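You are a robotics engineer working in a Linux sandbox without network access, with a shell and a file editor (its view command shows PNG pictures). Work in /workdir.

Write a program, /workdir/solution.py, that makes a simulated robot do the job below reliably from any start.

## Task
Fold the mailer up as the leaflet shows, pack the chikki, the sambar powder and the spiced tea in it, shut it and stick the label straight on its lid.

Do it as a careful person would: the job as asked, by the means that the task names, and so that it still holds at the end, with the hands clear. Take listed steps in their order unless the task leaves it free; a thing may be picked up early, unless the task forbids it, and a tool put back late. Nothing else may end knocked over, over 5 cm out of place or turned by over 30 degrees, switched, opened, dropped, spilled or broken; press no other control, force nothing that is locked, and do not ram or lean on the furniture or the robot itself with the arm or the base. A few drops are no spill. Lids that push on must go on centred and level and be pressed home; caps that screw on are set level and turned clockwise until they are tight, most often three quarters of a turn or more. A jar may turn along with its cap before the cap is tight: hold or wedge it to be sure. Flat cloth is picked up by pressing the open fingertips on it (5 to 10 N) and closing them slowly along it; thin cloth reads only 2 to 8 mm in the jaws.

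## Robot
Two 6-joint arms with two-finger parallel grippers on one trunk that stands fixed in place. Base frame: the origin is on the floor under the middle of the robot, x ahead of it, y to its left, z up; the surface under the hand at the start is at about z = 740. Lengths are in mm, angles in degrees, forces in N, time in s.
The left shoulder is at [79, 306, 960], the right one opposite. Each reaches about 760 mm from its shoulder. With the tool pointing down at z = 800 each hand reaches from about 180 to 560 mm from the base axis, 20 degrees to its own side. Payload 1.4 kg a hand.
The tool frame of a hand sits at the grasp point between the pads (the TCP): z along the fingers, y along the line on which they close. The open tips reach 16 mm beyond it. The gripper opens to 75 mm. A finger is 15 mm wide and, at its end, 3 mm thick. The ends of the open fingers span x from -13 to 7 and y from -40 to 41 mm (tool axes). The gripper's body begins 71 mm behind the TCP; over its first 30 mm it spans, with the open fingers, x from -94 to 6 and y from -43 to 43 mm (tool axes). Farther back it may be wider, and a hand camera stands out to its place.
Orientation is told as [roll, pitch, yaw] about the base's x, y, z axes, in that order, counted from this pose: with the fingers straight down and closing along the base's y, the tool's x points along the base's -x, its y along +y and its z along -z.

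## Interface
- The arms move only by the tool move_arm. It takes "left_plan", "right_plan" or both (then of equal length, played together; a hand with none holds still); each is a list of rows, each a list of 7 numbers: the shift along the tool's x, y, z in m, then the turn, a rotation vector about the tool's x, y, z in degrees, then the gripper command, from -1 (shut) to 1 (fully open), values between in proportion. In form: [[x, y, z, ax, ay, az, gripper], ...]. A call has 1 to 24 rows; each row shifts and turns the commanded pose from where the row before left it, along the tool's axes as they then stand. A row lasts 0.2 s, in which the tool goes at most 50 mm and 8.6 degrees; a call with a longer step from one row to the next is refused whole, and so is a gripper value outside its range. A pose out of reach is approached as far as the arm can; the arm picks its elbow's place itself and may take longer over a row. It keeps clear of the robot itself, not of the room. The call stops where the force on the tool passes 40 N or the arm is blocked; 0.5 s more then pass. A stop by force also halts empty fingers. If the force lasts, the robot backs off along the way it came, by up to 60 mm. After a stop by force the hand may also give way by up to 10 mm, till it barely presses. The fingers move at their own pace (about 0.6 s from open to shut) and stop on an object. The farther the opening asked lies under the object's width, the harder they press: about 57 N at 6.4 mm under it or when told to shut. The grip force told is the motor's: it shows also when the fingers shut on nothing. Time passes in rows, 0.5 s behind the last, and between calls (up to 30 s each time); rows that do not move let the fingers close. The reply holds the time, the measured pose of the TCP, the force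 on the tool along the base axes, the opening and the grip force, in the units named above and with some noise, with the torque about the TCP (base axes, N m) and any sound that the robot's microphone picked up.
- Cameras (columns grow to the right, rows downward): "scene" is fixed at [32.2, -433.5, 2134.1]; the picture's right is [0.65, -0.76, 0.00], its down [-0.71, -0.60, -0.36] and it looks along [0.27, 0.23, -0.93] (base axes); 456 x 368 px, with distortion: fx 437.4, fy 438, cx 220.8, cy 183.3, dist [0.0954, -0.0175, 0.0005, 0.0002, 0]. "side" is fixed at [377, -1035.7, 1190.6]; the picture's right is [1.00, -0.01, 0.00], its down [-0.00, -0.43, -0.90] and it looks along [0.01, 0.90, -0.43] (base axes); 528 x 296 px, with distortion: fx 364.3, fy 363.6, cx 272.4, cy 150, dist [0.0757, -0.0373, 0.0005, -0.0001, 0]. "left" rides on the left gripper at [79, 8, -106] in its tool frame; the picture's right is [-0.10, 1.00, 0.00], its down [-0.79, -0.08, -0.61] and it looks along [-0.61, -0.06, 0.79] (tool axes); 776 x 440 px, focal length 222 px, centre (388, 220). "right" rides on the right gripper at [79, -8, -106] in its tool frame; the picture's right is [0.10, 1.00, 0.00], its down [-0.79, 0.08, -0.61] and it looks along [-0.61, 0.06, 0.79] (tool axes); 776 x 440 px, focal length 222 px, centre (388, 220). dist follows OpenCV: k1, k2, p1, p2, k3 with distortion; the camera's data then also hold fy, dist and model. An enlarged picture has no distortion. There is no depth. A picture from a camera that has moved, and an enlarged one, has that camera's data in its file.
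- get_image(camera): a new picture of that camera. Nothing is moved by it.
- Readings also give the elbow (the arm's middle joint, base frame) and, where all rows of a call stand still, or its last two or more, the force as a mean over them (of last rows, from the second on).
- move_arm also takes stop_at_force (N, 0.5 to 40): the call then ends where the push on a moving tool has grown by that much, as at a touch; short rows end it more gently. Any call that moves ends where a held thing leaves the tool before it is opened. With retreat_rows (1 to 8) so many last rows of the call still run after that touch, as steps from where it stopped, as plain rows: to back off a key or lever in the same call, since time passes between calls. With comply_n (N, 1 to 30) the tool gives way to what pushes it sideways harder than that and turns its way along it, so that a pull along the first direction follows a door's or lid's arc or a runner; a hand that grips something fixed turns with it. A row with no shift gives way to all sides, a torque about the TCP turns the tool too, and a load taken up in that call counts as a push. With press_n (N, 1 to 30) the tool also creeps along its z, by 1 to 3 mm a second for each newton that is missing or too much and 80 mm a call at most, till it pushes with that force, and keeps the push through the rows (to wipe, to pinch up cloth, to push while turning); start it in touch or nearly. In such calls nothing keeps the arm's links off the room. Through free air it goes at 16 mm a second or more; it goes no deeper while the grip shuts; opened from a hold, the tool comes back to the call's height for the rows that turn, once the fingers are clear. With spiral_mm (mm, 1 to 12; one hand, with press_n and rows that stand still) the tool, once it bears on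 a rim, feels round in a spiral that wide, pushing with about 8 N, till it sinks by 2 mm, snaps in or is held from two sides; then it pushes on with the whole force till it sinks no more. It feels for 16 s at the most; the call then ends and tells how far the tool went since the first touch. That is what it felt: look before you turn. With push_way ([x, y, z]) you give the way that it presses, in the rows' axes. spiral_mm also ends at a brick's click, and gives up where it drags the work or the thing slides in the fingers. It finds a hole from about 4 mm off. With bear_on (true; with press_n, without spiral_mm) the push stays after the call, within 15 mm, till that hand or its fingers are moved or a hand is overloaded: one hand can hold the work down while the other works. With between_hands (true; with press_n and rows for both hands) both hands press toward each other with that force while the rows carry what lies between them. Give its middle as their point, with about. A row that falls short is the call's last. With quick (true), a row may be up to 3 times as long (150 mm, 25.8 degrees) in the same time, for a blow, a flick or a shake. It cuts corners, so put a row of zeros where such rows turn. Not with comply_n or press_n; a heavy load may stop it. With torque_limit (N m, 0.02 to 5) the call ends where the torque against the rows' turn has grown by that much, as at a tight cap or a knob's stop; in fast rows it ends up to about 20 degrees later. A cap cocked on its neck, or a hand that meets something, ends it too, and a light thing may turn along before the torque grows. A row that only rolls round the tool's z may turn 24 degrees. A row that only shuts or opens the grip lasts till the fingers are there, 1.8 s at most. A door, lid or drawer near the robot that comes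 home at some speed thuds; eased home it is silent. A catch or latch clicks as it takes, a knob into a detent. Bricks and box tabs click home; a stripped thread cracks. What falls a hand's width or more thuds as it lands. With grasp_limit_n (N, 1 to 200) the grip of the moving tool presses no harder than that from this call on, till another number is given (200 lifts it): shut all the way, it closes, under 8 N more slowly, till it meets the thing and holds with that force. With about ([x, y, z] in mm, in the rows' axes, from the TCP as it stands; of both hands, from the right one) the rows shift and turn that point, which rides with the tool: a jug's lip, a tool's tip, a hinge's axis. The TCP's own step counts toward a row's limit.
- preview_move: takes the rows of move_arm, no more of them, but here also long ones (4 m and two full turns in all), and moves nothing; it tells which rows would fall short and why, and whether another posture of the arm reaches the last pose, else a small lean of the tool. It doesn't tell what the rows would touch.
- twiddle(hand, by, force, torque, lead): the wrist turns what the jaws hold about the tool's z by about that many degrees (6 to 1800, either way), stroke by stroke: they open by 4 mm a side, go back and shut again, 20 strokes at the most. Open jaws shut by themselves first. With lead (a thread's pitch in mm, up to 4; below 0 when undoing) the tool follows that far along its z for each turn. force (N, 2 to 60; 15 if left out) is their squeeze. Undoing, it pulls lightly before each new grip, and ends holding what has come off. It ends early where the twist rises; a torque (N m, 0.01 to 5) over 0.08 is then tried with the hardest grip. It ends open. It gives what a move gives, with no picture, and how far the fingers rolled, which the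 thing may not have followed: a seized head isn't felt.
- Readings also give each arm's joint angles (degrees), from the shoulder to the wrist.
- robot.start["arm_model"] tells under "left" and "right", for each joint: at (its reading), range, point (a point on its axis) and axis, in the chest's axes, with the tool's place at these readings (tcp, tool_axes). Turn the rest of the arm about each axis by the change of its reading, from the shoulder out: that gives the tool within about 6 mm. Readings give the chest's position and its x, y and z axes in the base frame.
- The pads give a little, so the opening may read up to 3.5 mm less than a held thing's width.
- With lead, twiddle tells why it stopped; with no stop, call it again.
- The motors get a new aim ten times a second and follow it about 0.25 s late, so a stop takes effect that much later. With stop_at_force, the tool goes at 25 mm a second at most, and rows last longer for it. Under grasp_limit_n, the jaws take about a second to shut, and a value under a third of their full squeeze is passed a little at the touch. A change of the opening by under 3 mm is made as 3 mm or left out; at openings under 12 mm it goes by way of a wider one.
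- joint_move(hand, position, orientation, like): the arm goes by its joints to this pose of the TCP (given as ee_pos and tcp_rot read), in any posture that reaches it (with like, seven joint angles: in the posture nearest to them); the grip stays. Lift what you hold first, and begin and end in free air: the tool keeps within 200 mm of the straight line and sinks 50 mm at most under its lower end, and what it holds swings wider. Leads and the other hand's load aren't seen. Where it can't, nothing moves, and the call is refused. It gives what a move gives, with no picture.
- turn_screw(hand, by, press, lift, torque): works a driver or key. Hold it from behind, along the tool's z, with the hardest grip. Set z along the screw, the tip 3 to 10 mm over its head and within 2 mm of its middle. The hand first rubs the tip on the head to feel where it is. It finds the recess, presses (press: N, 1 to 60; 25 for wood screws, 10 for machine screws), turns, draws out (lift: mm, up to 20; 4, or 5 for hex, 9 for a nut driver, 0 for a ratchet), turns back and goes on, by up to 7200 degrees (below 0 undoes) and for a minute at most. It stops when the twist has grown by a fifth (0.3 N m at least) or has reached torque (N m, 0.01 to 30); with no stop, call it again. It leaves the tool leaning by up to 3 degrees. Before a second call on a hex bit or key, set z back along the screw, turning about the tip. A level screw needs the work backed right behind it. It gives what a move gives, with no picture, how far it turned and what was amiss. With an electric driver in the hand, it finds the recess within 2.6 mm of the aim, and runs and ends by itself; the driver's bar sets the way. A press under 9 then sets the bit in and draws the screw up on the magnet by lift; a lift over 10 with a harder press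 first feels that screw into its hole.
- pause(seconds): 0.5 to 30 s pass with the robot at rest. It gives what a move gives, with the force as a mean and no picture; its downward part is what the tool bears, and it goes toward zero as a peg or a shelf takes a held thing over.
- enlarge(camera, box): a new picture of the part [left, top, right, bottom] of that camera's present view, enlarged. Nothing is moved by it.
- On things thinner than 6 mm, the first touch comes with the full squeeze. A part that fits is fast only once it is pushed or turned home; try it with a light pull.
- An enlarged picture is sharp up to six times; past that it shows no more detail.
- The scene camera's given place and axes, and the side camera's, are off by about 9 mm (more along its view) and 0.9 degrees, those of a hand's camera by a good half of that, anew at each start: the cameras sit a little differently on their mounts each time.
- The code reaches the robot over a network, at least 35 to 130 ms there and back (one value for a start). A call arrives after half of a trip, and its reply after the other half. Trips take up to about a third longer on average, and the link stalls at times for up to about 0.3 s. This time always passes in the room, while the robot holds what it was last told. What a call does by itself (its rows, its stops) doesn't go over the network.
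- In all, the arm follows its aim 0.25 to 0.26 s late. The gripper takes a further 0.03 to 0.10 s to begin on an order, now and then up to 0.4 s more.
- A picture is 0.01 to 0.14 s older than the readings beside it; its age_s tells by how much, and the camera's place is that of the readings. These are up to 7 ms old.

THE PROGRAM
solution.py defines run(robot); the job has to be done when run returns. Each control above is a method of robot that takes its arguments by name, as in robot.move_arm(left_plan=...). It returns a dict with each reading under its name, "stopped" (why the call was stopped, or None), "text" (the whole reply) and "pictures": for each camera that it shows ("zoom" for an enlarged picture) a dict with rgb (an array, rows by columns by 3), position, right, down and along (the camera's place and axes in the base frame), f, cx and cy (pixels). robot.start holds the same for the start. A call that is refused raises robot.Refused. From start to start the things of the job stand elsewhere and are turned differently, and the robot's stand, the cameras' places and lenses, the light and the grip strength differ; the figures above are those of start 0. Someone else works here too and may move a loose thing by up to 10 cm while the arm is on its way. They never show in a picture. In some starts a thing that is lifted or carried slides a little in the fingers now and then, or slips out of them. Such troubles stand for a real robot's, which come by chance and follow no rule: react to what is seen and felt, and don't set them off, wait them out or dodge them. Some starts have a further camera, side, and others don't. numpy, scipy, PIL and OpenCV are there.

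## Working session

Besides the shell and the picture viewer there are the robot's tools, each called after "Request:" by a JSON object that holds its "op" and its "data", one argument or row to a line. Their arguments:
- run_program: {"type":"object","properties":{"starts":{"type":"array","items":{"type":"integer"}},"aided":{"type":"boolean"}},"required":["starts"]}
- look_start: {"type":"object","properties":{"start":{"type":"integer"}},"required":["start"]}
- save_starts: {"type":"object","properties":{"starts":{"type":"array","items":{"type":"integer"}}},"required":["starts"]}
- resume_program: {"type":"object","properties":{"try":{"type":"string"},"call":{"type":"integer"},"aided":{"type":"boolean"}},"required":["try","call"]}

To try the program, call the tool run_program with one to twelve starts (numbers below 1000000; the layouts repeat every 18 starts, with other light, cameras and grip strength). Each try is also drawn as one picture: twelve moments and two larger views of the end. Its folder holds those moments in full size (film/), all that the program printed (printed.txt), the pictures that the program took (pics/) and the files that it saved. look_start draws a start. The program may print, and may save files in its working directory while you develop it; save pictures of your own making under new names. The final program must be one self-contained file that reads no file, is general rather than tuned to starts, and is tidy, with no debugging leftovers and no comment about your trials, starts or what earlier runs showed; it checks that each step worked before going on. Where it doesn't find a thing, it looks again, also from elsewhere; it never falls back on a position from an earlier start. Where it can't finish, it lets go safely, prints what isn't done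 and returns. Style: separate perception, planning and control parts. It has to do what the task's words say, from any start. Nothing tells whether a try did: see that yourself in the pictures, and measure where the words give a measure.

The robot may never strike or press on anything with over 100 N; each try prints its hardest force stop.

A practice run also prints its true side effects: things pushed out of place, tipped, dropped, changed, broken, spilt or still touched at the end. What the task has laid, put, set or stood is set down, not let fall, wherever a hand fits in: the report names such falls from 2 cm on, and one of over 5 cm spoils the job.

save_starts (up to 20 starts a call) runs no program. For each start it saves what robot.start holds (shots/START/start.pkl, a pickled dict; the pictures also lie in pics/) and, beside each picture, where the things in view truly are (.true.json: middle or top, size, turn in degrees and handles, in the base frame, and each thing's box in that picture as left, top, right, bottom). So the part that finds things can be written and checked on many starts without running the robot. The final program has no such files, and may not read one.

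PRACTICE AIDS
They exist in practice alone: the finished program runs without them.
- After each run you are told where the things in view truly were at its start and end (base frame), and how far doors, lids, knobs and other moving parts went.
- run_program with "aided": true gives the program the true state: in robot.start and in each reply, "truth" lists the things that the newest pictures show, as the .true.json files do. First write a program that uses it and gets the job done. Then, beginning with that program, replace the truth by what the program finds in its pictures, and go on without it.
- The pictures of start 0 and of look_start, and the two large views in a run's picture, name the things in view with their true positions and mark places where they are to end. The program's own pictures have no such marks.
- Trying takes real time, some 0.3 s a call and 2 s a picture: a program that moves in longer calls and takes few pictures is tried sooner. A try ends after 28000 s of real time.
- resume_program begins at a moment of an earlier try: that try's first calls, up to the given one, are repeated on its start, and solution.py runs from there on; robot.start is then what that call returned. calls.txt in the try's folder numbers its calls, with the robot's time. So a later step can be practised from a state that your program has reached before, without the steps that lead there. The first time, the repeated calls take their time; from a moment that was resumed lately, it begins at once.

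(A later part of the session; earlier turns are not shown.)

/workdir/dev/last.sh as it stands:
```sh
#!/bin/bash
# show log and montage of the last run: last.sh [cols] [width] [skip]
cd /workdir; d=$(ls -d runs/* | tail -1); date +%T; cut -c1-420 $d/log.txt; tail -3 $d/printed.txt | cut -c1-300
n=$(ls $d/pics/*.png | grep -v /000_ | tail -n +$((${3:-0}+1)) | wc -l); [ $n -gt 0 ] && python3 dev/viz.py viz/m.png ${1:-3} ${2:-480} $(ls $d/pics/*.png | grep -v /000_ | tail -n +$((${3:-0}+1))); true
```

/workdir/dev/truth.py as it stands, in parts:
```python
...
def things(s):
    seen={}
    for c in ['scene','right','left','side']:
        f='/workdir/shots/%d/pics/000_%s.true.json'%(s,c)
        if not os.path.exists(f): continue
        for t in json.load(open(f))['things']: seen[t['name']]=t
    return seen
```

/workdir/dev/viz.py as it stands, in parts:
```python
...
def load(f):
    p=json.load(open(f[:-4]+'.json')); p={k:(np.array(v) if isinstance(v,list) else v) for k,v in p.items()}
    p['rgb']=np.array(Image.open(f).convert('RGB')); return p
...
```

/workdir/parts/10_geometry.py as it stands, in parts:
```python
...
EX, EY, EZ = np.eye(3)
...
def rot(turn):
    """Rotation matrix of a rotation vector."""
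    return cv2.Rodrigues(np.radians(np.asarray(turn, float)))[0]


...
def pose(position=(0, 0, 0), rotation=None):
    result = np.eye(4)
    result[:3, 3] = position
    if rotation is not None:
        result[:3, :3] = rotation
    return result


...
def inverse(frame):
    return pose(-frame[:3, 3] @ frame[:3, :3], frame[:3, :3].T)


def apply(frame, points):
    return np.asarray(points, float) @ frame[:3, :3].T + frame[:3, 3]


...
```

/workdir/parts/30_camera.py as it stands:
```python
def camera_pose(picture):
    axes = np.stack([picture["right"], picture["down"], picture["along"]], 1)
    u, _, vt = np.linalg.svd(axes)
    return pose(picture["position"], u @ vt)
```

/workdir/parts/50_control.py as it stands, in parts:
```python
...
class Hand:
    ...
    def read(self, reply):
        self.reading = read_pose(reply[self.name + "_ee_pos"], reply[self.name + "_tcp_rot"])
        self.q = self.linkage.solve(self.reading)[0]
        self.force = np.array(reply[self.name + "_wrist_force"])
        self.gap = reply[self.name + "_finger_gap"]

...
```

Request:
{"op": "resume_program", "data": {
  "try": "039_start10",
  "call": 98,
  "aided": true
}}

```text
start 10: the program ran to its end; ended at 205 s after 14 calls; force stops 0; side effects: parcel is still touched; parcel front is still touched; parcel left dust is still touched; picture: runs/040_start10/film.png
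truly, at the start (base frame, mm): mailer middle [391.0, -20.0, 741.0], turned -73.0 degrees; chikki middle [373.0, -516.0, 749.0], turned -139.0 degrees; mailer inside top [395.0, -19.0, 743.0], turned -73.0 degrees; sambar powder middle [370.0, 331.0, 751.0], turned 179.0 degrees; spiced tea middle [294.0, -304.0, 751.0], turned -154.0 degrees; label middle [545.0, -311.0, 815.0], turned -74.0 degrees; mailer right front ear middle [341.0, -162.0, 741.0], turned to -0.0 degrees (shut 90.0, open 0.0); mailer right wall top middle [439.0, -178.0, 741.0], turned to 0.0 degrees (shut 90.0, open 0.0); mailer right inner wall middle [449.0, -210.0, 741.0], turned to 0.0 degrees (shut 90.0, open 0.0); mailer right outer wall middle [429.0, -144.0, 741.0], turned to -0.0 degrees (shut 90.0, open 0.0); mailer left inner wall middle [333.0, 170.0, 741.0], turned to 0.0 degrees (shut 90.0, open 0.0); mailer front wall middle [304.0, -46.0, 741.0], turned to 0.0 degrees (shut 90.0, open 0.0); mailer left wall top middle [343.0, 138.0, 741.0], turned to 0.0 degrees (shut 90.0, open 0.0); mailer right back ear middle [511.0, -110.0, 741.0], turned to 0.0 degrees (shut 90.0, open 0.0); label feeder middle [581.0, -300.0, 777.0], turned -74.0 degrees; mailer left outer wall middle [353.0, 104.0, 741.0], turned to -0.0 degrees (shut 90.0, open 0.0)
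truly, at the end (base frame, mm): mailer middle [373.0, 1.0, 747.0], turned -85.0 degrees; chikki middle [373.0, -516.0, 749.0], turned -139.0 degrees; mailer inside top [376.0, 1.0, 749.0], turned -85.0 degrees; sambar powder middle [370.0, 331.0, 751.0], turned 179.0 degrees; spiced tea middle [294.0, -304.0, 751.0], turned -154.0 degrees; label middle [545.0, -311.0, 815.0], turned -74.0 degrees; mailer front wall middle [314.0, -5.0, 773.0], turned to 94.7 degrees (shut 90.0, open 0.0); mailer left lid wing middle [460.0, 113.0, 868.0], turned to 40.5 degrees (shut 90.0, open 0.0); mailer left back ear middle [434.0, 128.0, 780.0], turned to 0.5 degrees (shut 90.0, open 0.0); mailer left front ear middle [297.0, 115.0, 773.0], turned to -13.7 degrees (shut 90.0, open 0.0); mailer left outer wall middle [361.0, 130.0, 748.0], turned to 0.7 degrees (shut 90.0, open 0.0); mailer left wall top middle [358.0, 165.0, 749.0], turned to -0.1 degrees (shut 90.0, open 0.0); mailer lid middle [483.0, 10.0, 861.0], turned to 6.2 degrees (shut 90.0, open 0.0); mailer right front ear middle [319.0, -125.0, 772.0], turned to -13.7 degrees (shut 90.0, open 0.0); mailer back wall middle [446.0, 7.0, 780.0], turned to 56.3 degrees (shut 90.0, open 0.0); mailer left inner wall middle [354.0, 198.0, 757.0], turned to 14.1 degrees (shut 90.0, open 0.0)
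truly, parts that move: mailer right front ear turns from 90 (shut) to 0 (open) degrees: -0 at the start, -13.8 to -0 on the way, -13.7 at the end; mailer right wall top turns from 90 (shut) to 0 (open) degrees: 0 at the start, -1 to 0 on the way, -0.9 at the end; mailer right inner wall turns from 90 (shut) to 0 (open) degrees: 0 at the start, 0 to 14 on the way, 14 at the end; mailer right outer wall turns from 90 (shut) to 0 (open) degrees: -0 at the start, -0 to 0.7 on the way, 0.7 at the end; mailer left inner wall turns from 90 (shut) to 0 (open) degrees: 0 at the start, 0 to 14.1 on the way, 14.1 at the end; mailer front wall turns from 90 (shut) to 0 (open) degrees: 0 at the start, 0 to 94.7 on the way, 94.7 at the end; mailer left wall top turns from 90 (shut) to 0 (open) degrees: 0 at the start, -1.2 to 0 on the way, -0.1 at the end; mailer right back ear turns from 90 (shut) to 0 (open) degrees: 0 at the start, 0 to 0.1 on the way, 0.1 at the end
```

```bash
cd /workdir && dev/last.sh 3 520 1 | sed 's/i[+-]=1[34]?* //g; s/fe[+-]=-13 //g'
```

```text
10:04:14
#101 pic scene M[374, -1, 761] y-84.0 t19 front=87? back=18? fe-=-13
#105 deep r aim [-15. -59.   3.] is [-10.8 -55.5   2.8] F [ 1.1 -1.5 16.2] o0 g2.1/60  M[377, 1, 742] y-84.0 t0 front=88 back=16 fe-=-13
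#107 in l aim [-98.8 148.2  31.3] is [-109.6  150.    27.5] F [-3.7 -1.1  0.6] o15 g32.2/0  M[376, 0, 741] y-85.0 t0 front=88 back=16 w-=-1
#108 shut l aim [-98.8 146.5  37.1] is [-103.6  146.7   39.8] F [-0.9  2.6  1.4] o16 g2.1/60  M[375, -2, 741] y-86.0 t0 front=88 back=9 w-=38 lid=2
#109 (35, -12, 42) l err [-3.3  2.3 -1.2] rot [-0.3  0.2  0.8] off [ 3.3 -2.3  1.2] F [-1.1  7.6 -0.3] g2.1 M[375, -2, 742] y-86.0 t0 front=89 back=20 w-=43
#110 (55, -25, 42) l err [-3.7  7.7  2.2] rot [1.7 0.8 1.6] off [ 7.  -9.9 -1.1] F [-1.5  8.9 -1. ] g2.1 M[375, -1, 746] y-86.0 t4 front=93 back=27 w-=45 lid=-2
#111 (80, -35, 38) l err [-5.4 11.6  5.8] rot [4.3 1.3 3.1] off [ 12.3 -21.6  -6.8] F [-1.5  8.9  1.4] g2.1 M[374, -1, 747] y-86.0 t5 front=94 back=46 w-=43 lid=-4
#112 None l aim [-122.9   67.1  108.2] is [-122.9   67.1  108.2] F [ 0.5  1.9 -0.7] o1 g2.1/59 stopped in row 4 (left hand): the arm was blocked; the commanded pose is now the measured  M[373, 1, 747] y-85.0 t5 front=94 back=56 w-=40 lid=6
HALT stopped in row 4 (left hand): the arm was blocked; the commanded pose is now the measured one
```

View /workdir/viz/m.png

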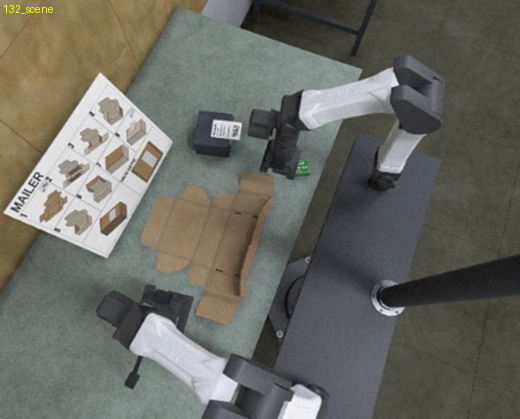

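```bash
cd /workdir && ls runs/038_start10/pics runs/039_start10/pics | tr '\n' ' '; python3 dev/viz.py viz/m.png 2 776 runs/038_start10/pics/*right.png runs/039_start10/pics/135_left.png runs/006_start10/pics/00[5-8]_*.png | tail -1; cat dev/cal1.py | head -70; cat runs/035_start10/pics/028_zoom.json
```

```text
runs/038_start10/pics: 073_scene.json 073_scene.png 092_side.json 092_side.png 093_right.json 093_right.png 106_side.json 106_side.png  runs/039_start10/pics: 108_side.json 108_side.png 128_left.json 128_left.png 135_left.json 135_left.png 140_side.json 140_side.png 148_side.json 148_side.png 154_side.json 154_side.png import sys,pickle,glob; sys.path.insert(0,'/workdir/dev')
from kin import *; from base0 import *
from PIL import Image
half=[(0,293.8),(60,293.8),(68.5,292.2),(75.8,287.4),(80.6,280.2),(82.3,271.8),(82.3,236.6),(87.5,236.6),(87.5,230.6),(140.8,211.5),(140.8,173.5),(135,163),(125,149.5),(114,137),(103.5,129.7),(88,124),None,(96,120),(125,117.7),(150,103.5),(150,66),None,(148,60.3),(161.5,60.3),None,(163,56.4),(229.5,52.5),(229.5,44),None,(229.5,18),(229.5,-18),None,(229.5,-44),(229.5,-52.5),(163,-56.4),None,(161.5,-60.3),(148,-60.3),None,(150,-66),(150,-103.5),(125,-117.7),(96,-120),None,(95,-121.3),(11,-121.3),(9.5,-115.8),(5.5,-111.8),(0,-110.3)]
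pts=[];tan=[];nrm=[]
for a,b in zip(half,half[1:]):
    if a is None or b is None: continue
    a=np.array(a,float);b=np.array(b,float);L=np.linalg.norm(b-a);n=max(1,int(L/4));t=(b-a)/L
    for i in range(n):
        p=a+(b-a)*(i+.5)/n; o=np.array([-t[1],t[0]])
        for s in (1,-1): pts.append([s*p[0],p[1],3]); tan.append([s*t[0],t[1],0]); nrm.append([s*o[0],o[1],0])
pts,tan,nrm=map(np.array,(pts,tan,nrm))
def feat(rgb):
    f=cv2.GaussianBlur(rgb.astype(np.float32),(0,0),0.7); s=f.sum(-1)+12
    return (f[...,0]-0.5*f[...,1]-0.5*f[...,2])/s,s
def prj(pic,c,R,P):
    d=(P-c)@R; return d[:,:2]/np.maximum(d[:,2:],1)*pic['f']+[pic['cx'],pic['cy']],d[:,2]
def samp(im,u): return cv2.remap(im,u[...,0].astype(np.float32),u[...,1].astype(np.float32),cv2.INTER_LINEAR,borderMode=cv2.BORDER_REPLICATE)
def fit(pic,c,R,off=0.0):
    ch,lum=feat(pic['rgb']); H,W=ch.shape
    for rng in (30,24,16,10,6,4,3,3):
        P=pts.copy(); P[:,2]=np.where(((c-P)*nrm).sum(1)>0,0,3)
        u,z=prj(pic,c,R,P); t=prj(pic,c,R,P+tan*.1)[0]-u; n=np.c_[-t[:,1],t[:,0]]; n/=np.linalg.norm(n,axis=1)[:,None]+1e-9
        n*=np.sign(((prj(pic,c,R,P+nrm*.1)[0]-u)*n).sum(1))[:,None]
        ok=(z>20)&(u[:,0]>4)&(u[:,1]>4)&(u[:,0]<W-5)&(u[:,1]<H-5)
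        s=np.arange(-rng-3,rng+3.1,0.5); U=u[:,None]+n[:,None]*s[None,:,None]-off
        C=samp(ch,U); Lm=samp(lum,U); g=C[:,:-6]-C[:,6:]; g[(Lm[:,6:]<150)|(Lm[:,:-6]<100)|(C[:,:-6]<0.07)|(C[:,6:]>0.06)]=0
        i=np.clip((g*(1-0.3*np.abs(s[3:-3])/rng)).argmax(1),3,g.shape[1]-4); k=np.arange(len(i)); ok&=g[k,i]>0.05
        gg=np.maximum(C[:,:-1]-C[:,1:],0); idx=i[:,None]+np.arange(0,6); w=gg[k[:,None],idx]**2+1e-9; d=(w*(s[idx]+.25)).sum(1)/w.sum(1)
        tgt=(u*n).sum(1)+d
        for it in range(4):
            def res(x): return (prj(pic,c+x[:3],rodr(x[3:]/200)@R,P[ok])[0]*n[ok]).sum(1)-tgt[ok]
            r=res(np.zeros(6)); J=np.stack([(res(np.eye(6)[j]*.05)-r)/.05 for j in range(6)],1)
            w=1/(1+(r/max(rng/5,.5))**2); Hs=J.T@(J*w[:,None]); x=-np.linalg.solve(Hs+np.eye(6)*0.002*rng**2,J.T@(w*r)); c=c+x[:3];R=rodr(x[3:]/200)@R
    return c,R,r,u[ok],Hs
if __name__=='__main__':
    log,st=pickle.load(open(glob.glob('runs/%s*/log.pkl'%sys.argv[1])[0],'rb'))
    T={t['name']:t for t in st['truth']}; M=ex([0,0,T['mailer']['yaw']]); m=np.array([*T['mailer']['centre'][:2],740.])
    out=[];ims=[]
    for side,p,Rc,r,pic in log:
        c0=(pic['position']-m)@M; R0=M.T@Rot.from_matrix(np.c_[pic['right'],pic['down'],pic['along']]).as_matrix()
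        c,R,res,u,Hs=fit(pic,c0,R0,0.5)
        Rt=rpy2R(r[side+'_tcp_rot']); pt=np.array(r[side+'_ee_pos'])
        dR=M@R@R0.T@M.T; tip=M@c+m+dR@(pt-pic['position'])-pt
        print(side[0],len(u),'%.2f'%np.median(np.abs(res)),(np.abs(res)<1).mean().round(2),'cam',M@(c-c0),'rot',rv(dR),'tcp',tip,np.array(r[side+'_joint angles']))
        out.append((side,r,pic['position'],M@R0,M@c+m,M@R,len(u),(np.abs(res)<1).mean(),p,Rc))
        im=pic['rgb'].copy()
        for q in u: cv2.circle(im,(int(q[0]),int(q[1])),1,(255,0,0),-1)
        ims.append(cv2.resize(im,None,fx=.5,fy=.5,interpolation=cv2.INTER_AREA))
    pickle.dump((out,st),open('viz/cal_%s.pkl'%sys.argv[1],'wb'))
    Image.fromarray(np.vstack([np.hstack(ims[i:i+4]) for i in range(0,16,4)])).save('viz/m.png')
{"position": [295.1, -144.1, 862.1], "right": [-0.9756, -0.2156, 0.0401], "down": [-0.1466, 0.7771, 0.612], "along": [-0.1631, 0.5913, -0.7898], "f": 3546.0, "cx": -236.0, "cy": 268.0, "age_s": 0.03}
```

View /workdir/viz/m.png

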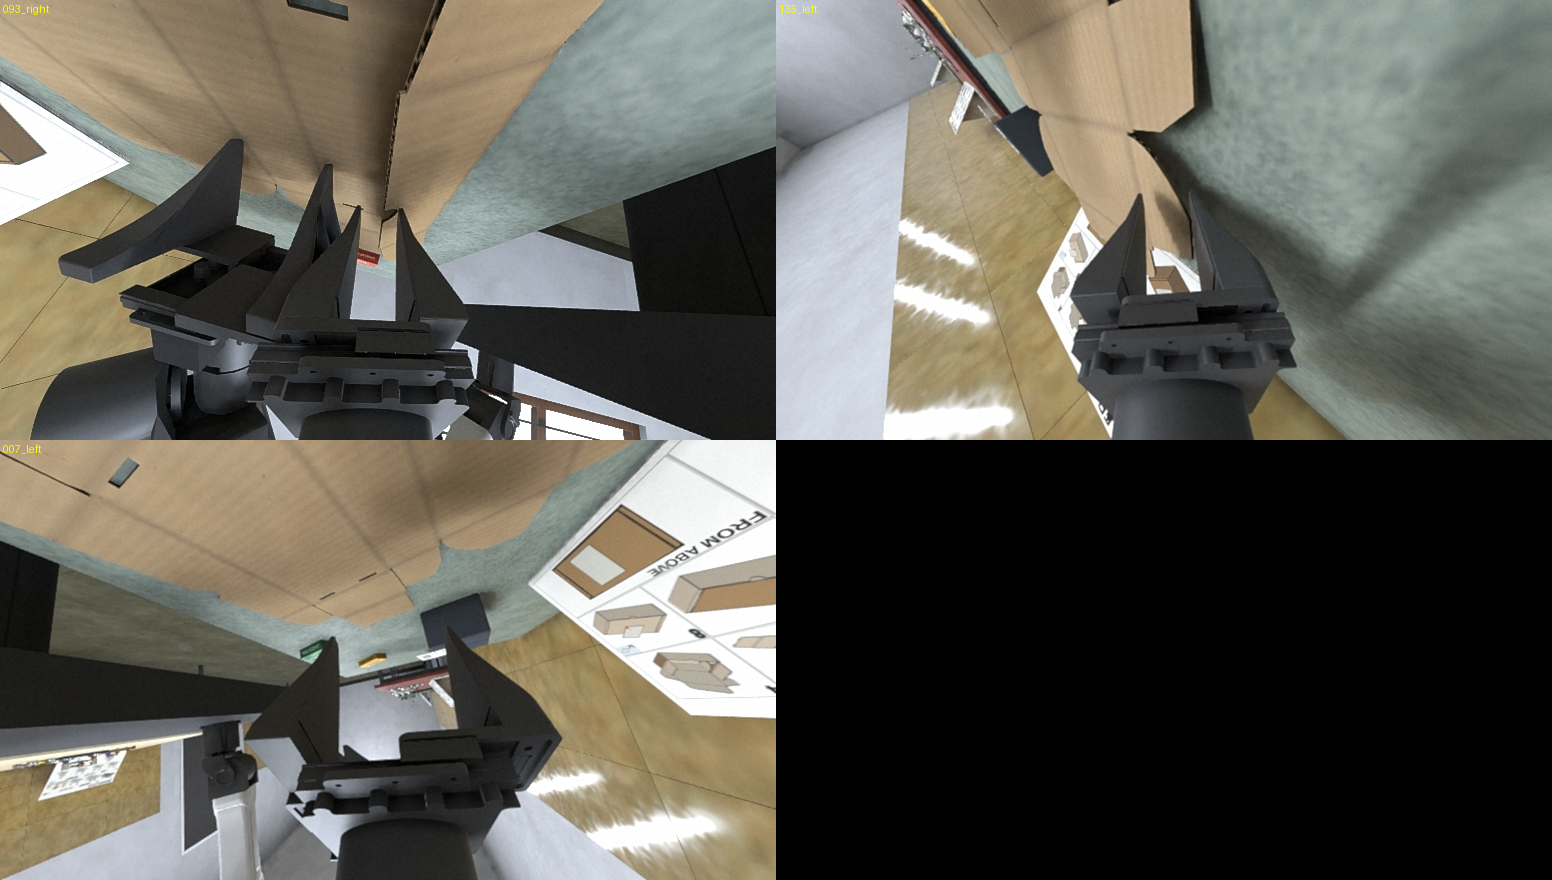

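```bash
cd /workdir && python3 - <<'E'
import pickle,numpy as np,cv2,sys
sys.path.insert(0,'dev'); from truth import things
exec(open('parts/10_geometry.py').read()); exec(open('parts/30_camera.py').read())
np.set_printoptions(precision=3,suppress=True,linewidth=200)
def pr(p,P):
    d=apply(inverse(camera_pose(p)),P); return d[:,:2]/d[:,2:]*p['f']+[p['cx'],p['cy']],d[:,2]
for s in range(18):
    st=pickle.load(open(f'shots/{s}/start.pkl','rb')); t=things(s); M=pose((*t['mailer']['centre'][:2],743),rot(EZ*t['mailer']['yaw']))
    o=[]
    for c in ('scene','left','right','side'):
        p=st['pictures'][c]; im=cv2.GaussianBlur(p['rgb'].astype(np.float32),(0,0),1)
        r=[]
        for pts in ([(x,y,0) for x in range(-70,71,20) for y in range(-90,240,30)],[(s_*x,y,0) for s_ in(1,-1) for x in (200,230,260) for y in (130,170,210)]):
            u,z=pr(p,apply(M,pts)); k=(z>0)&(u>2).all(1)&(u[:,0]<im.shape[1]-2)&(u[:,1]<im.shape[0]-2)
            if k.sum()<5: r.append('      -       '); continue
            v=im[u[k,1].astype(int),u[k,0].astype(int)]; S=v.sum(1)+12; f=np.c_[np.log((v[:,0]+4)/(v[:,1]+4)),np.log((v[:,1]+4)/(v[:,2]+4)),S]
            m=np.median(f,0); r.append('%3d %3d %3d'%(m[0]*100,m[1]*100,m[2]))
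        o.append(' / '.join(r))
    p=st['pictures']['left']; mt=inverse(__import__('builtins').eval('pose')(st['left_ee_pos']))
    print('%2d'%s,' | '.join(o), p['rgb'].shape[:2], p['f'], st['chest position'])
print(st['pictures']['scene'].keys())
E
```

```text
 0  22  33 349 /  -1  14 367 |  22  32 319 /   1   7 120 |  22  32 361 /   0  16 372 |  19  28 355 /  -3   6 373 (440, 776) 221.6 [-0.1, 0.0, 960.1]
 1  16  27 310 /  -6   8 279 |  14  28 327 /  -2   8 171 |  11  25 255 / -10   9 281 |  16  29 285 /  -6  11 291 (440, 776) 221.6 [-0.0, 0.1, 959.9]
 2  14  29 337 /  -7  10 327 |  12  28 412 /  -9   9 374 |  15  31 400 /  -4  12 248 |  15  31 363 /  -5  12 317 (440, 776) 221.6 [0.1, -0.2, 960.0]
 3  15  25 302 /  -7   7 303 |  -4  13 270 / -28  -4 293 |   8  24 307 / -11   4 158 |  14  26 277 /  -8   8 285 (440, 776) 221.6 [0.0, -0.1, 960.0]
 4  16  27 270 /  -7   9 282 |  18  30 390 /   0   8 185 |  16  28 288 /  -6  10 309 |  17  29 309 /  -5   9 321 (440, 776) 221.6 [-0.2, -0.0, 959.9]
 5  17  22 345 /  -6   5 279 |  12  20 367 / -10   3 297 |  12  21 351 / -10   2 281 |  13  21 335 /  -9   4 283 (440, 776) 221.6 [0.1, -0.3, 960.0]
 6  15  26 279 /  -3   0 391 |  19  30 296 /  -4  11 334 |  17  25 307 /  -3   5 220 |  14  23 285 /  -9   4 301 (440, 776) 221.6 [-0.1, 0.2, 960.1]
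 7  20  34 299 /   0  17 223 |  20  32 332 /  -3  14 258 |  18  31 368 /  -3  14 321 |  20  33 303 /  -4  18 240 (440, 776) 221.6 [0.2, -0.1, 960.0]
 8  18  36 314 /  -5  17 333 |  19  30 294 /  -2  12 245 |  19  29 264 /  -5  12 271 |  18  31 279 /  -4  13 233 (440, 776) 221.6 [-0.0, 0.0, 960.0]
 9  16  25 340 /  -5   6 260 |  18  25 288 /  -4   8 224 |  17  26 352 /  -3   9 286 |  19  26 323 /  -3   9 265 (440, 776) 221.6 [-0.1, 0.1, 960.1]
10  15  22 379 /  -8   3 402 |  13  22 420 /  -7   1 153 |  12  21 407 / -11   3 428 |  13  22 421 /  -5   1 482 (440, 776) 221.6 [-0.1, -0.0, 960.0]
11  18  27 275 /  -6   8 308 |  24  31 349 /   0  12 336 |  19  28 329 /  -4  10 322 |  18  25 264 /  -4   7 269 (440, 776) 221.6 [0.1, -0.0, 960.2]
12  19  32 315 /   2  15 191 |  19  34 284 /   2  10 115 |  15  30 301 /  -6  14 284 |  18  31 331 /  -4  14 289 (440, 776) 221.6 [0.1, 0.0, 959.8]
13  16  23 322 /  -7   5 316 |  17  24 383 /  -3   7 323 |  13  14 375 /  -8  -2 366 |  17  23 368 /  -5   5 355 (440, 776) 221.6 [-0.1, 0.0, 960.0]
14  12  21 281 / -10   2 291 |  17  24 307 /  -6   6 278 |  12  23 328 / -10   5 319 |  12  21 279 /  -9   5 301 (440, 776) 221.6 [-0.0, -0.0, 960.0]
15  14  28 256 /  -8  11 255 |  18  30 371 /  -3  12 261 |  15  29 364 /  -7  12 346 |  17  31 248 /  -6  13 244 (440, 776) 221.6 [-0.1, -0.0, 960.0]
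16  13  25 321 /  -9   9 304 |  10  24 336 /  -9   9 241 |  13  25 307 /  -8   8 224 |  13  26 328 /  -8   9 264 (440, 776) 221.6 [0.1, 0.0, 960.1]
17  18  24 262 /  -1   0 261 |  14  23 294 /  -6  -2 152 |  14  20 279 /  -8   0 277 |  16  22 306 /  -7   2 222 (440, 776) 221.6 [-0.1, -0.1, 960.0]
dict_keys(['position', 'right', 'down', 'along', 'f', 'cx', 'cy', 'fy', 'dist', 'model', 'age_s', 'rgb'])
```

```bash
cd /workdir && ls -la . parts dev && wc -l parts/*.py dev/*.py && cat parts/10_geometry.py parts/15_mailer.py
```

```text
.:
total 84
drwxr-xr-x  9 agent agent  4096 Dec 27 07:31 .
drwxr-xr-x 22 root  root   4096 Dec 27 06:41 ..
-rwxr-xr-x  1 agent agent   163 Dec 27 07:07 build.sh
drwxr-xr-x  2 agent agent  4096 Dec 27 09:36 dev
-rw-r--r--  1 agent agent     0 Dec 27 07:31 log.txt
drwxr-xr-x  2 agent agent  4096 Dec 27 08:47 parts
drwxr-xr-x  2 agent agent  4096 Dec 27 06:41 pics
drwxr-xr-x 41 agent agent  4096 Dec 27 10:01 runs
drwxr-xr-x 20 agent agent  4096 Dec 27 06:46 shots
-rw-r--r--  1 agent agent 42903 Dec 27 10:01 solution.py
drwxr-xr-x  3 agent agent  4096 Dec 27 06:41 start0
drwxr-xr-x  2 agent agent  4096 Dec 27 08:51 viz

dev:
total 116
drwxr-xr-x 2 agent agent  4096 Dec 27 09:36 .
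drwxr-xr-x 9 agent agent  4096 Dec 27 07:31 ..
-rw-r--r-- 1 agent agent  1554 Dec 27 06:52 base0.py
-rw-r--r-- 1 agent agent  3938 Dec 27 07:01 cal1.py
-rw-r--r-- 1 agent agent  1859 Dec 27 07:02 cal2.py
-rw-r--r-- 1 agent agent  2415 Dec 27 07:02 cal3.py
-rw-r--r-- 1 agent agent  1523 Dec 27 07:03 cal4.py
-rw-r--r-- 1 agent agent  1996 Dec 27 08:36 e1.py
-rw-r--r-- 1 agent agent  1197 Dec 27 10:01 e2.py
-rw-r--r-- 1 agent agent  4158 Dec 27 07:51 exp_common.py
-rw-r--r-- 1 agent agent  5894 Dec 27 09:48 h.py
-rw-r--r-- 1 agent agent  2418 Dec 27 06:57 kin.py
-rw-r--r-- 1 agent agent   975 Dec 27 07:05 lag.py
-rwxr-xr-x 1 agent agent   399 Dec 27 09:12 last.sh
-rw-r--r-- 1 agent agent   370 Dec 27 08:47 mkstart.py
-rw-r--r-- 1 agent agent   372 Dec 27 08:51 off.py
-rw-r--r-- 1 agent agent 12820 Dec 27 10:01 ops.py
-rw-r--r-- 1 agent agent  3170 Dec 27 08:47 s10.py
-rw-r--r-- 1 agent agent   439 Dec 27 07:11 stiff.py
-rw-r--r-- 1 agent agent  1890 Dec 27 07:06 t1.py
-rw-r--r-- 1 agent agent   987 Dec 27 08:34 t2.py
-rw-r--r-- 1 agent agent   724 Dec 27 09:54 t3.py
-rw-r--r-- 1 agent agent   282 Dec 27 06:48 truth.py
-rw-r--r-- 1 agent agent  1258 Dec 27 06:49 viz.py

parts:
total 40
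drwxr-xr-x 2 agent agent 4096 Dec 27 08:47 .
drwxr-xr-x 9 agent agent 4096 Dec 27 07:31 ..
-rw-r--r-- 1 agent agent 2361 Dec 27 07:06 10_geometry.py
-rw-r--r-- 1 agent agent 2862 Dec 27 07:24 15_mailer.py
-rw-r--r-- 1 agent agent 5420 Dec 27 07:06 20_kinematics.py
-rw-r--r-- 1 agent agent 2824 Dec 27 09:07 25_shapes.py
-rw-r--r-- 1 agent agent  186 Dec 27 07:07 30_camera.py
-rw-r--r-- 1 agent agent 6169 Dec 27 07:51 50_control.py
   96 parts/10_geometry.py
   63 parts/15_mailer.py
  105 parts/20_kinematics.py
   57 parts/25_shapes.py
    6 parts/30_camera.py
  137 parts/50_control.py
   27 dev/base0.py
   51 dev/cal1.py
   24 dev/cal2.py
   38 dev/cal3.py
   24 dev/cal4.py
   36 dev/e1.py
   17 dev/e2.py
   56 dev/exp_common.py
   96 dev/h.py
   43 dev/kin.py
   16 dev/lag.py
    8 dev/mkstart.py
    7 dev/off.py
  190 dev/ops.py
    1 dev/s10.py
    9 dev/stiff.py
   27 dev/t1.py
   13 dev/t2.py
   13 dev/t3.py
    8 dev/truth.py
   25 dev/viz.py
 1193 total
import itertools

import cv2
import numpy as np

# ============================================================================
# Geometry: poses are 4 x 4 matrices, lengths mm, angles degrees
# ============================================================================

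EX, EY, EZ = np.eye(3)
FINGERS_DOWN = np.diag([-1.0, 1.0, -1.0])


def vec(*values):
    return np.array(values, float)


def unit(v):
    return v / np.linalg.norm(v)


def cross(a, b):
    return vec(a[1] * b[2] - a[2] * b[1], a[2] * b[0] - a[0] * b[2], a[0] * b[1] - a[1] * b[0])


def sind(angle):
    return np.sin(np.radians(angle))


def cosd(angle):
    return np.cos(np.radians(angle))


def wrap(angle, period=360.0):
    return (angle + period / 2) % period - period / 2


def rot(turn):
    """Rotation matrix of a rotation vector."""
    return cv2.Rodrigues(np.radians(np.asarray(turn, float)))[0]


def turn_of(rotation):
    """Rotation vector of a rotation matrix."""
    skew = vec(rotation[2, 1] - rotation[1, 2], rotation[0, 2] - rotation[2, 0], rotation[1, 0] - rotation[0, 1]) / 2
    sine, cosine = np.linalg.norm(skew), (np.trace(rotation) - 1) / 2
    if cosine < -0.99:
        return np.degrees(cv2.Rodrigues(np.ascontiguousarray(rotation))[0].ravel())
    return np.degrees(skew * (np.arctan2(sine, cosine) / sine if sine > 1e-9 else 1.0))


def pose(position=(0, 0, 0), rotation=None):
    result = np.eye(4)
    result[:3, 3] = position
    if rotation is not None:
        result[:3, :3] = rotation
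    return result


def nudge(six):
    """Pose of a shift and a rotation vector."""
    return pose(six[:3], rot(six[3:6]))


def inverse(frame):
    return pose(-frame[:3, 3] @ frame[:3, :3], frame[:3, :3].T)


def apply(frame, points):
    return np.asarray(points, float) @ frame[:3, :3].T + frame[:3, 3]


def turned(point, turn):
    """Pose that turns about an axis through a point."""
    rotation = rot(turn)
    return pose(point - rotation @ point, rotation)


def difference(a, b):
    """Shift and turn from pose a to pose b, along a's axes."""
    step = inverse(a) @ b
    return np.r_[step[:3, 3], turn_of(step[:3, :3])]


def blend(a, b, part):
    return a @ nudge(difference(a, b) * part)


def shifted(frame, shift):
    return pose(shift) @ frame


def heading(direction):
    return np.degrees(np.arctan2(direction[1], direction[0]))


# ============================================================================
# The mailer: x along its length, y toward the lid, z up from the table
# ============================================================================

CARD = 3.0
SIDES = (1, -1)


class Panel:
    """A panel of the flat blank: its parent, a point of its crease, the way out from there, and its outline."""

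    def __init__(self, parent, crease, out, outline):
        self.parent, self.crease, self.out = parent, vec(*crease, CARD / 2), vec(*out, 0)
        self.axis, self.outline = cross(self.out, EZ), np.array(outline, float)

    def bend(self, angle):
        return turned(self.crease, self.axis * angle)


def mirrored(half, axis):
    """An outline from one half of it."""
    flip = vec(-1, 1) if axis == 0 else vec(1, -1)
    return list(half) + [point * flip for point in np.array(half, float)[::-1]]


def make_panels():
    notch = [(11 * cosd(a), -121.3 + 11 * sind(a)) for a in (0, 36, 72)]
    corner = [(60.3 + 22 * cosd(a), 271.8 + 22 * sind(a)) for a in (0, 30, 60, 90)]
    ear = np.array([(94.8, 62), (146, 62), (150, 66), (150, 103.5), (125, 117.7), (94.8, 120)])
    wing = np.array([(87, 124), (103.5, 129.7), (114, 137), (125, 149.5), (135, 163), (140.8, 173.5), (140.8, 211.5),
                     (87, 230.5)])
    panels = {
        "base": Panel(None, (0, 0), (1, 0), mirrored([(98.2, -59), (98.2, 59)], 0)),
        "front": Panel("base", (0, -59), (0, -1), mirrored([(94.8, -59), (94.8, -121.3)] + notch, 0)),
        "back": Panel("base", (0, 59), (0, 1), mirrored([(94.8, 59), (94.8, 121.7)], 0)),
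        "lid": Panel("back", (0, 121.7), (0, 1), mirrored([(87, 121.7), (87, 236.6)], 0)),
        "flap": Panel("lid", (0, 236.6), (0, 1), mirrored([(82.3, 236.6)] + corner, 0)),
    }
    for s in SIDES:
        def strip(parent, half):
            return Panel(parent, (s * half[0][0], 0), (s, 0), mirrored([(s * x, y) for x, y in half], 1))

        panels["front ear", s] = Panel("front", (s * 94.8, -91), (s, 0), ear * (s, -1))
        panels["back ear", s] = Panel("back", (s * 94.8, 91), (s, 0), ear * (s, 1))
        panels["wing", s] = Panel("lid", (s * 87, 177), (s, 0), wing * (s, 1))
        panels["outer", s] = strip("base", [(98.2, 60.3), (161.2, 60.3)])
        panels["top", s] = strip(("outer", s), [(161.2, 56.4), (168.1, 56.4)])
        panels["inner", s] = strip(("top", s), [(168.1, 56.2), (229.5, 52.5), (229.5, 42), (232, 42), (232, 20),
                                                (229.5, 20)])
    return panels


PANELS = make_panels()


def placed(name, angles):
    """The pose that takes a panel from the flat blank to where these crease angles put it."""
    panel = PANELS[name]
    if panel.parent is None:
        return np.eye(4)
    return placed(panel.parent, angles) @ panel.bend(angles.get(name, 0.0))
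```

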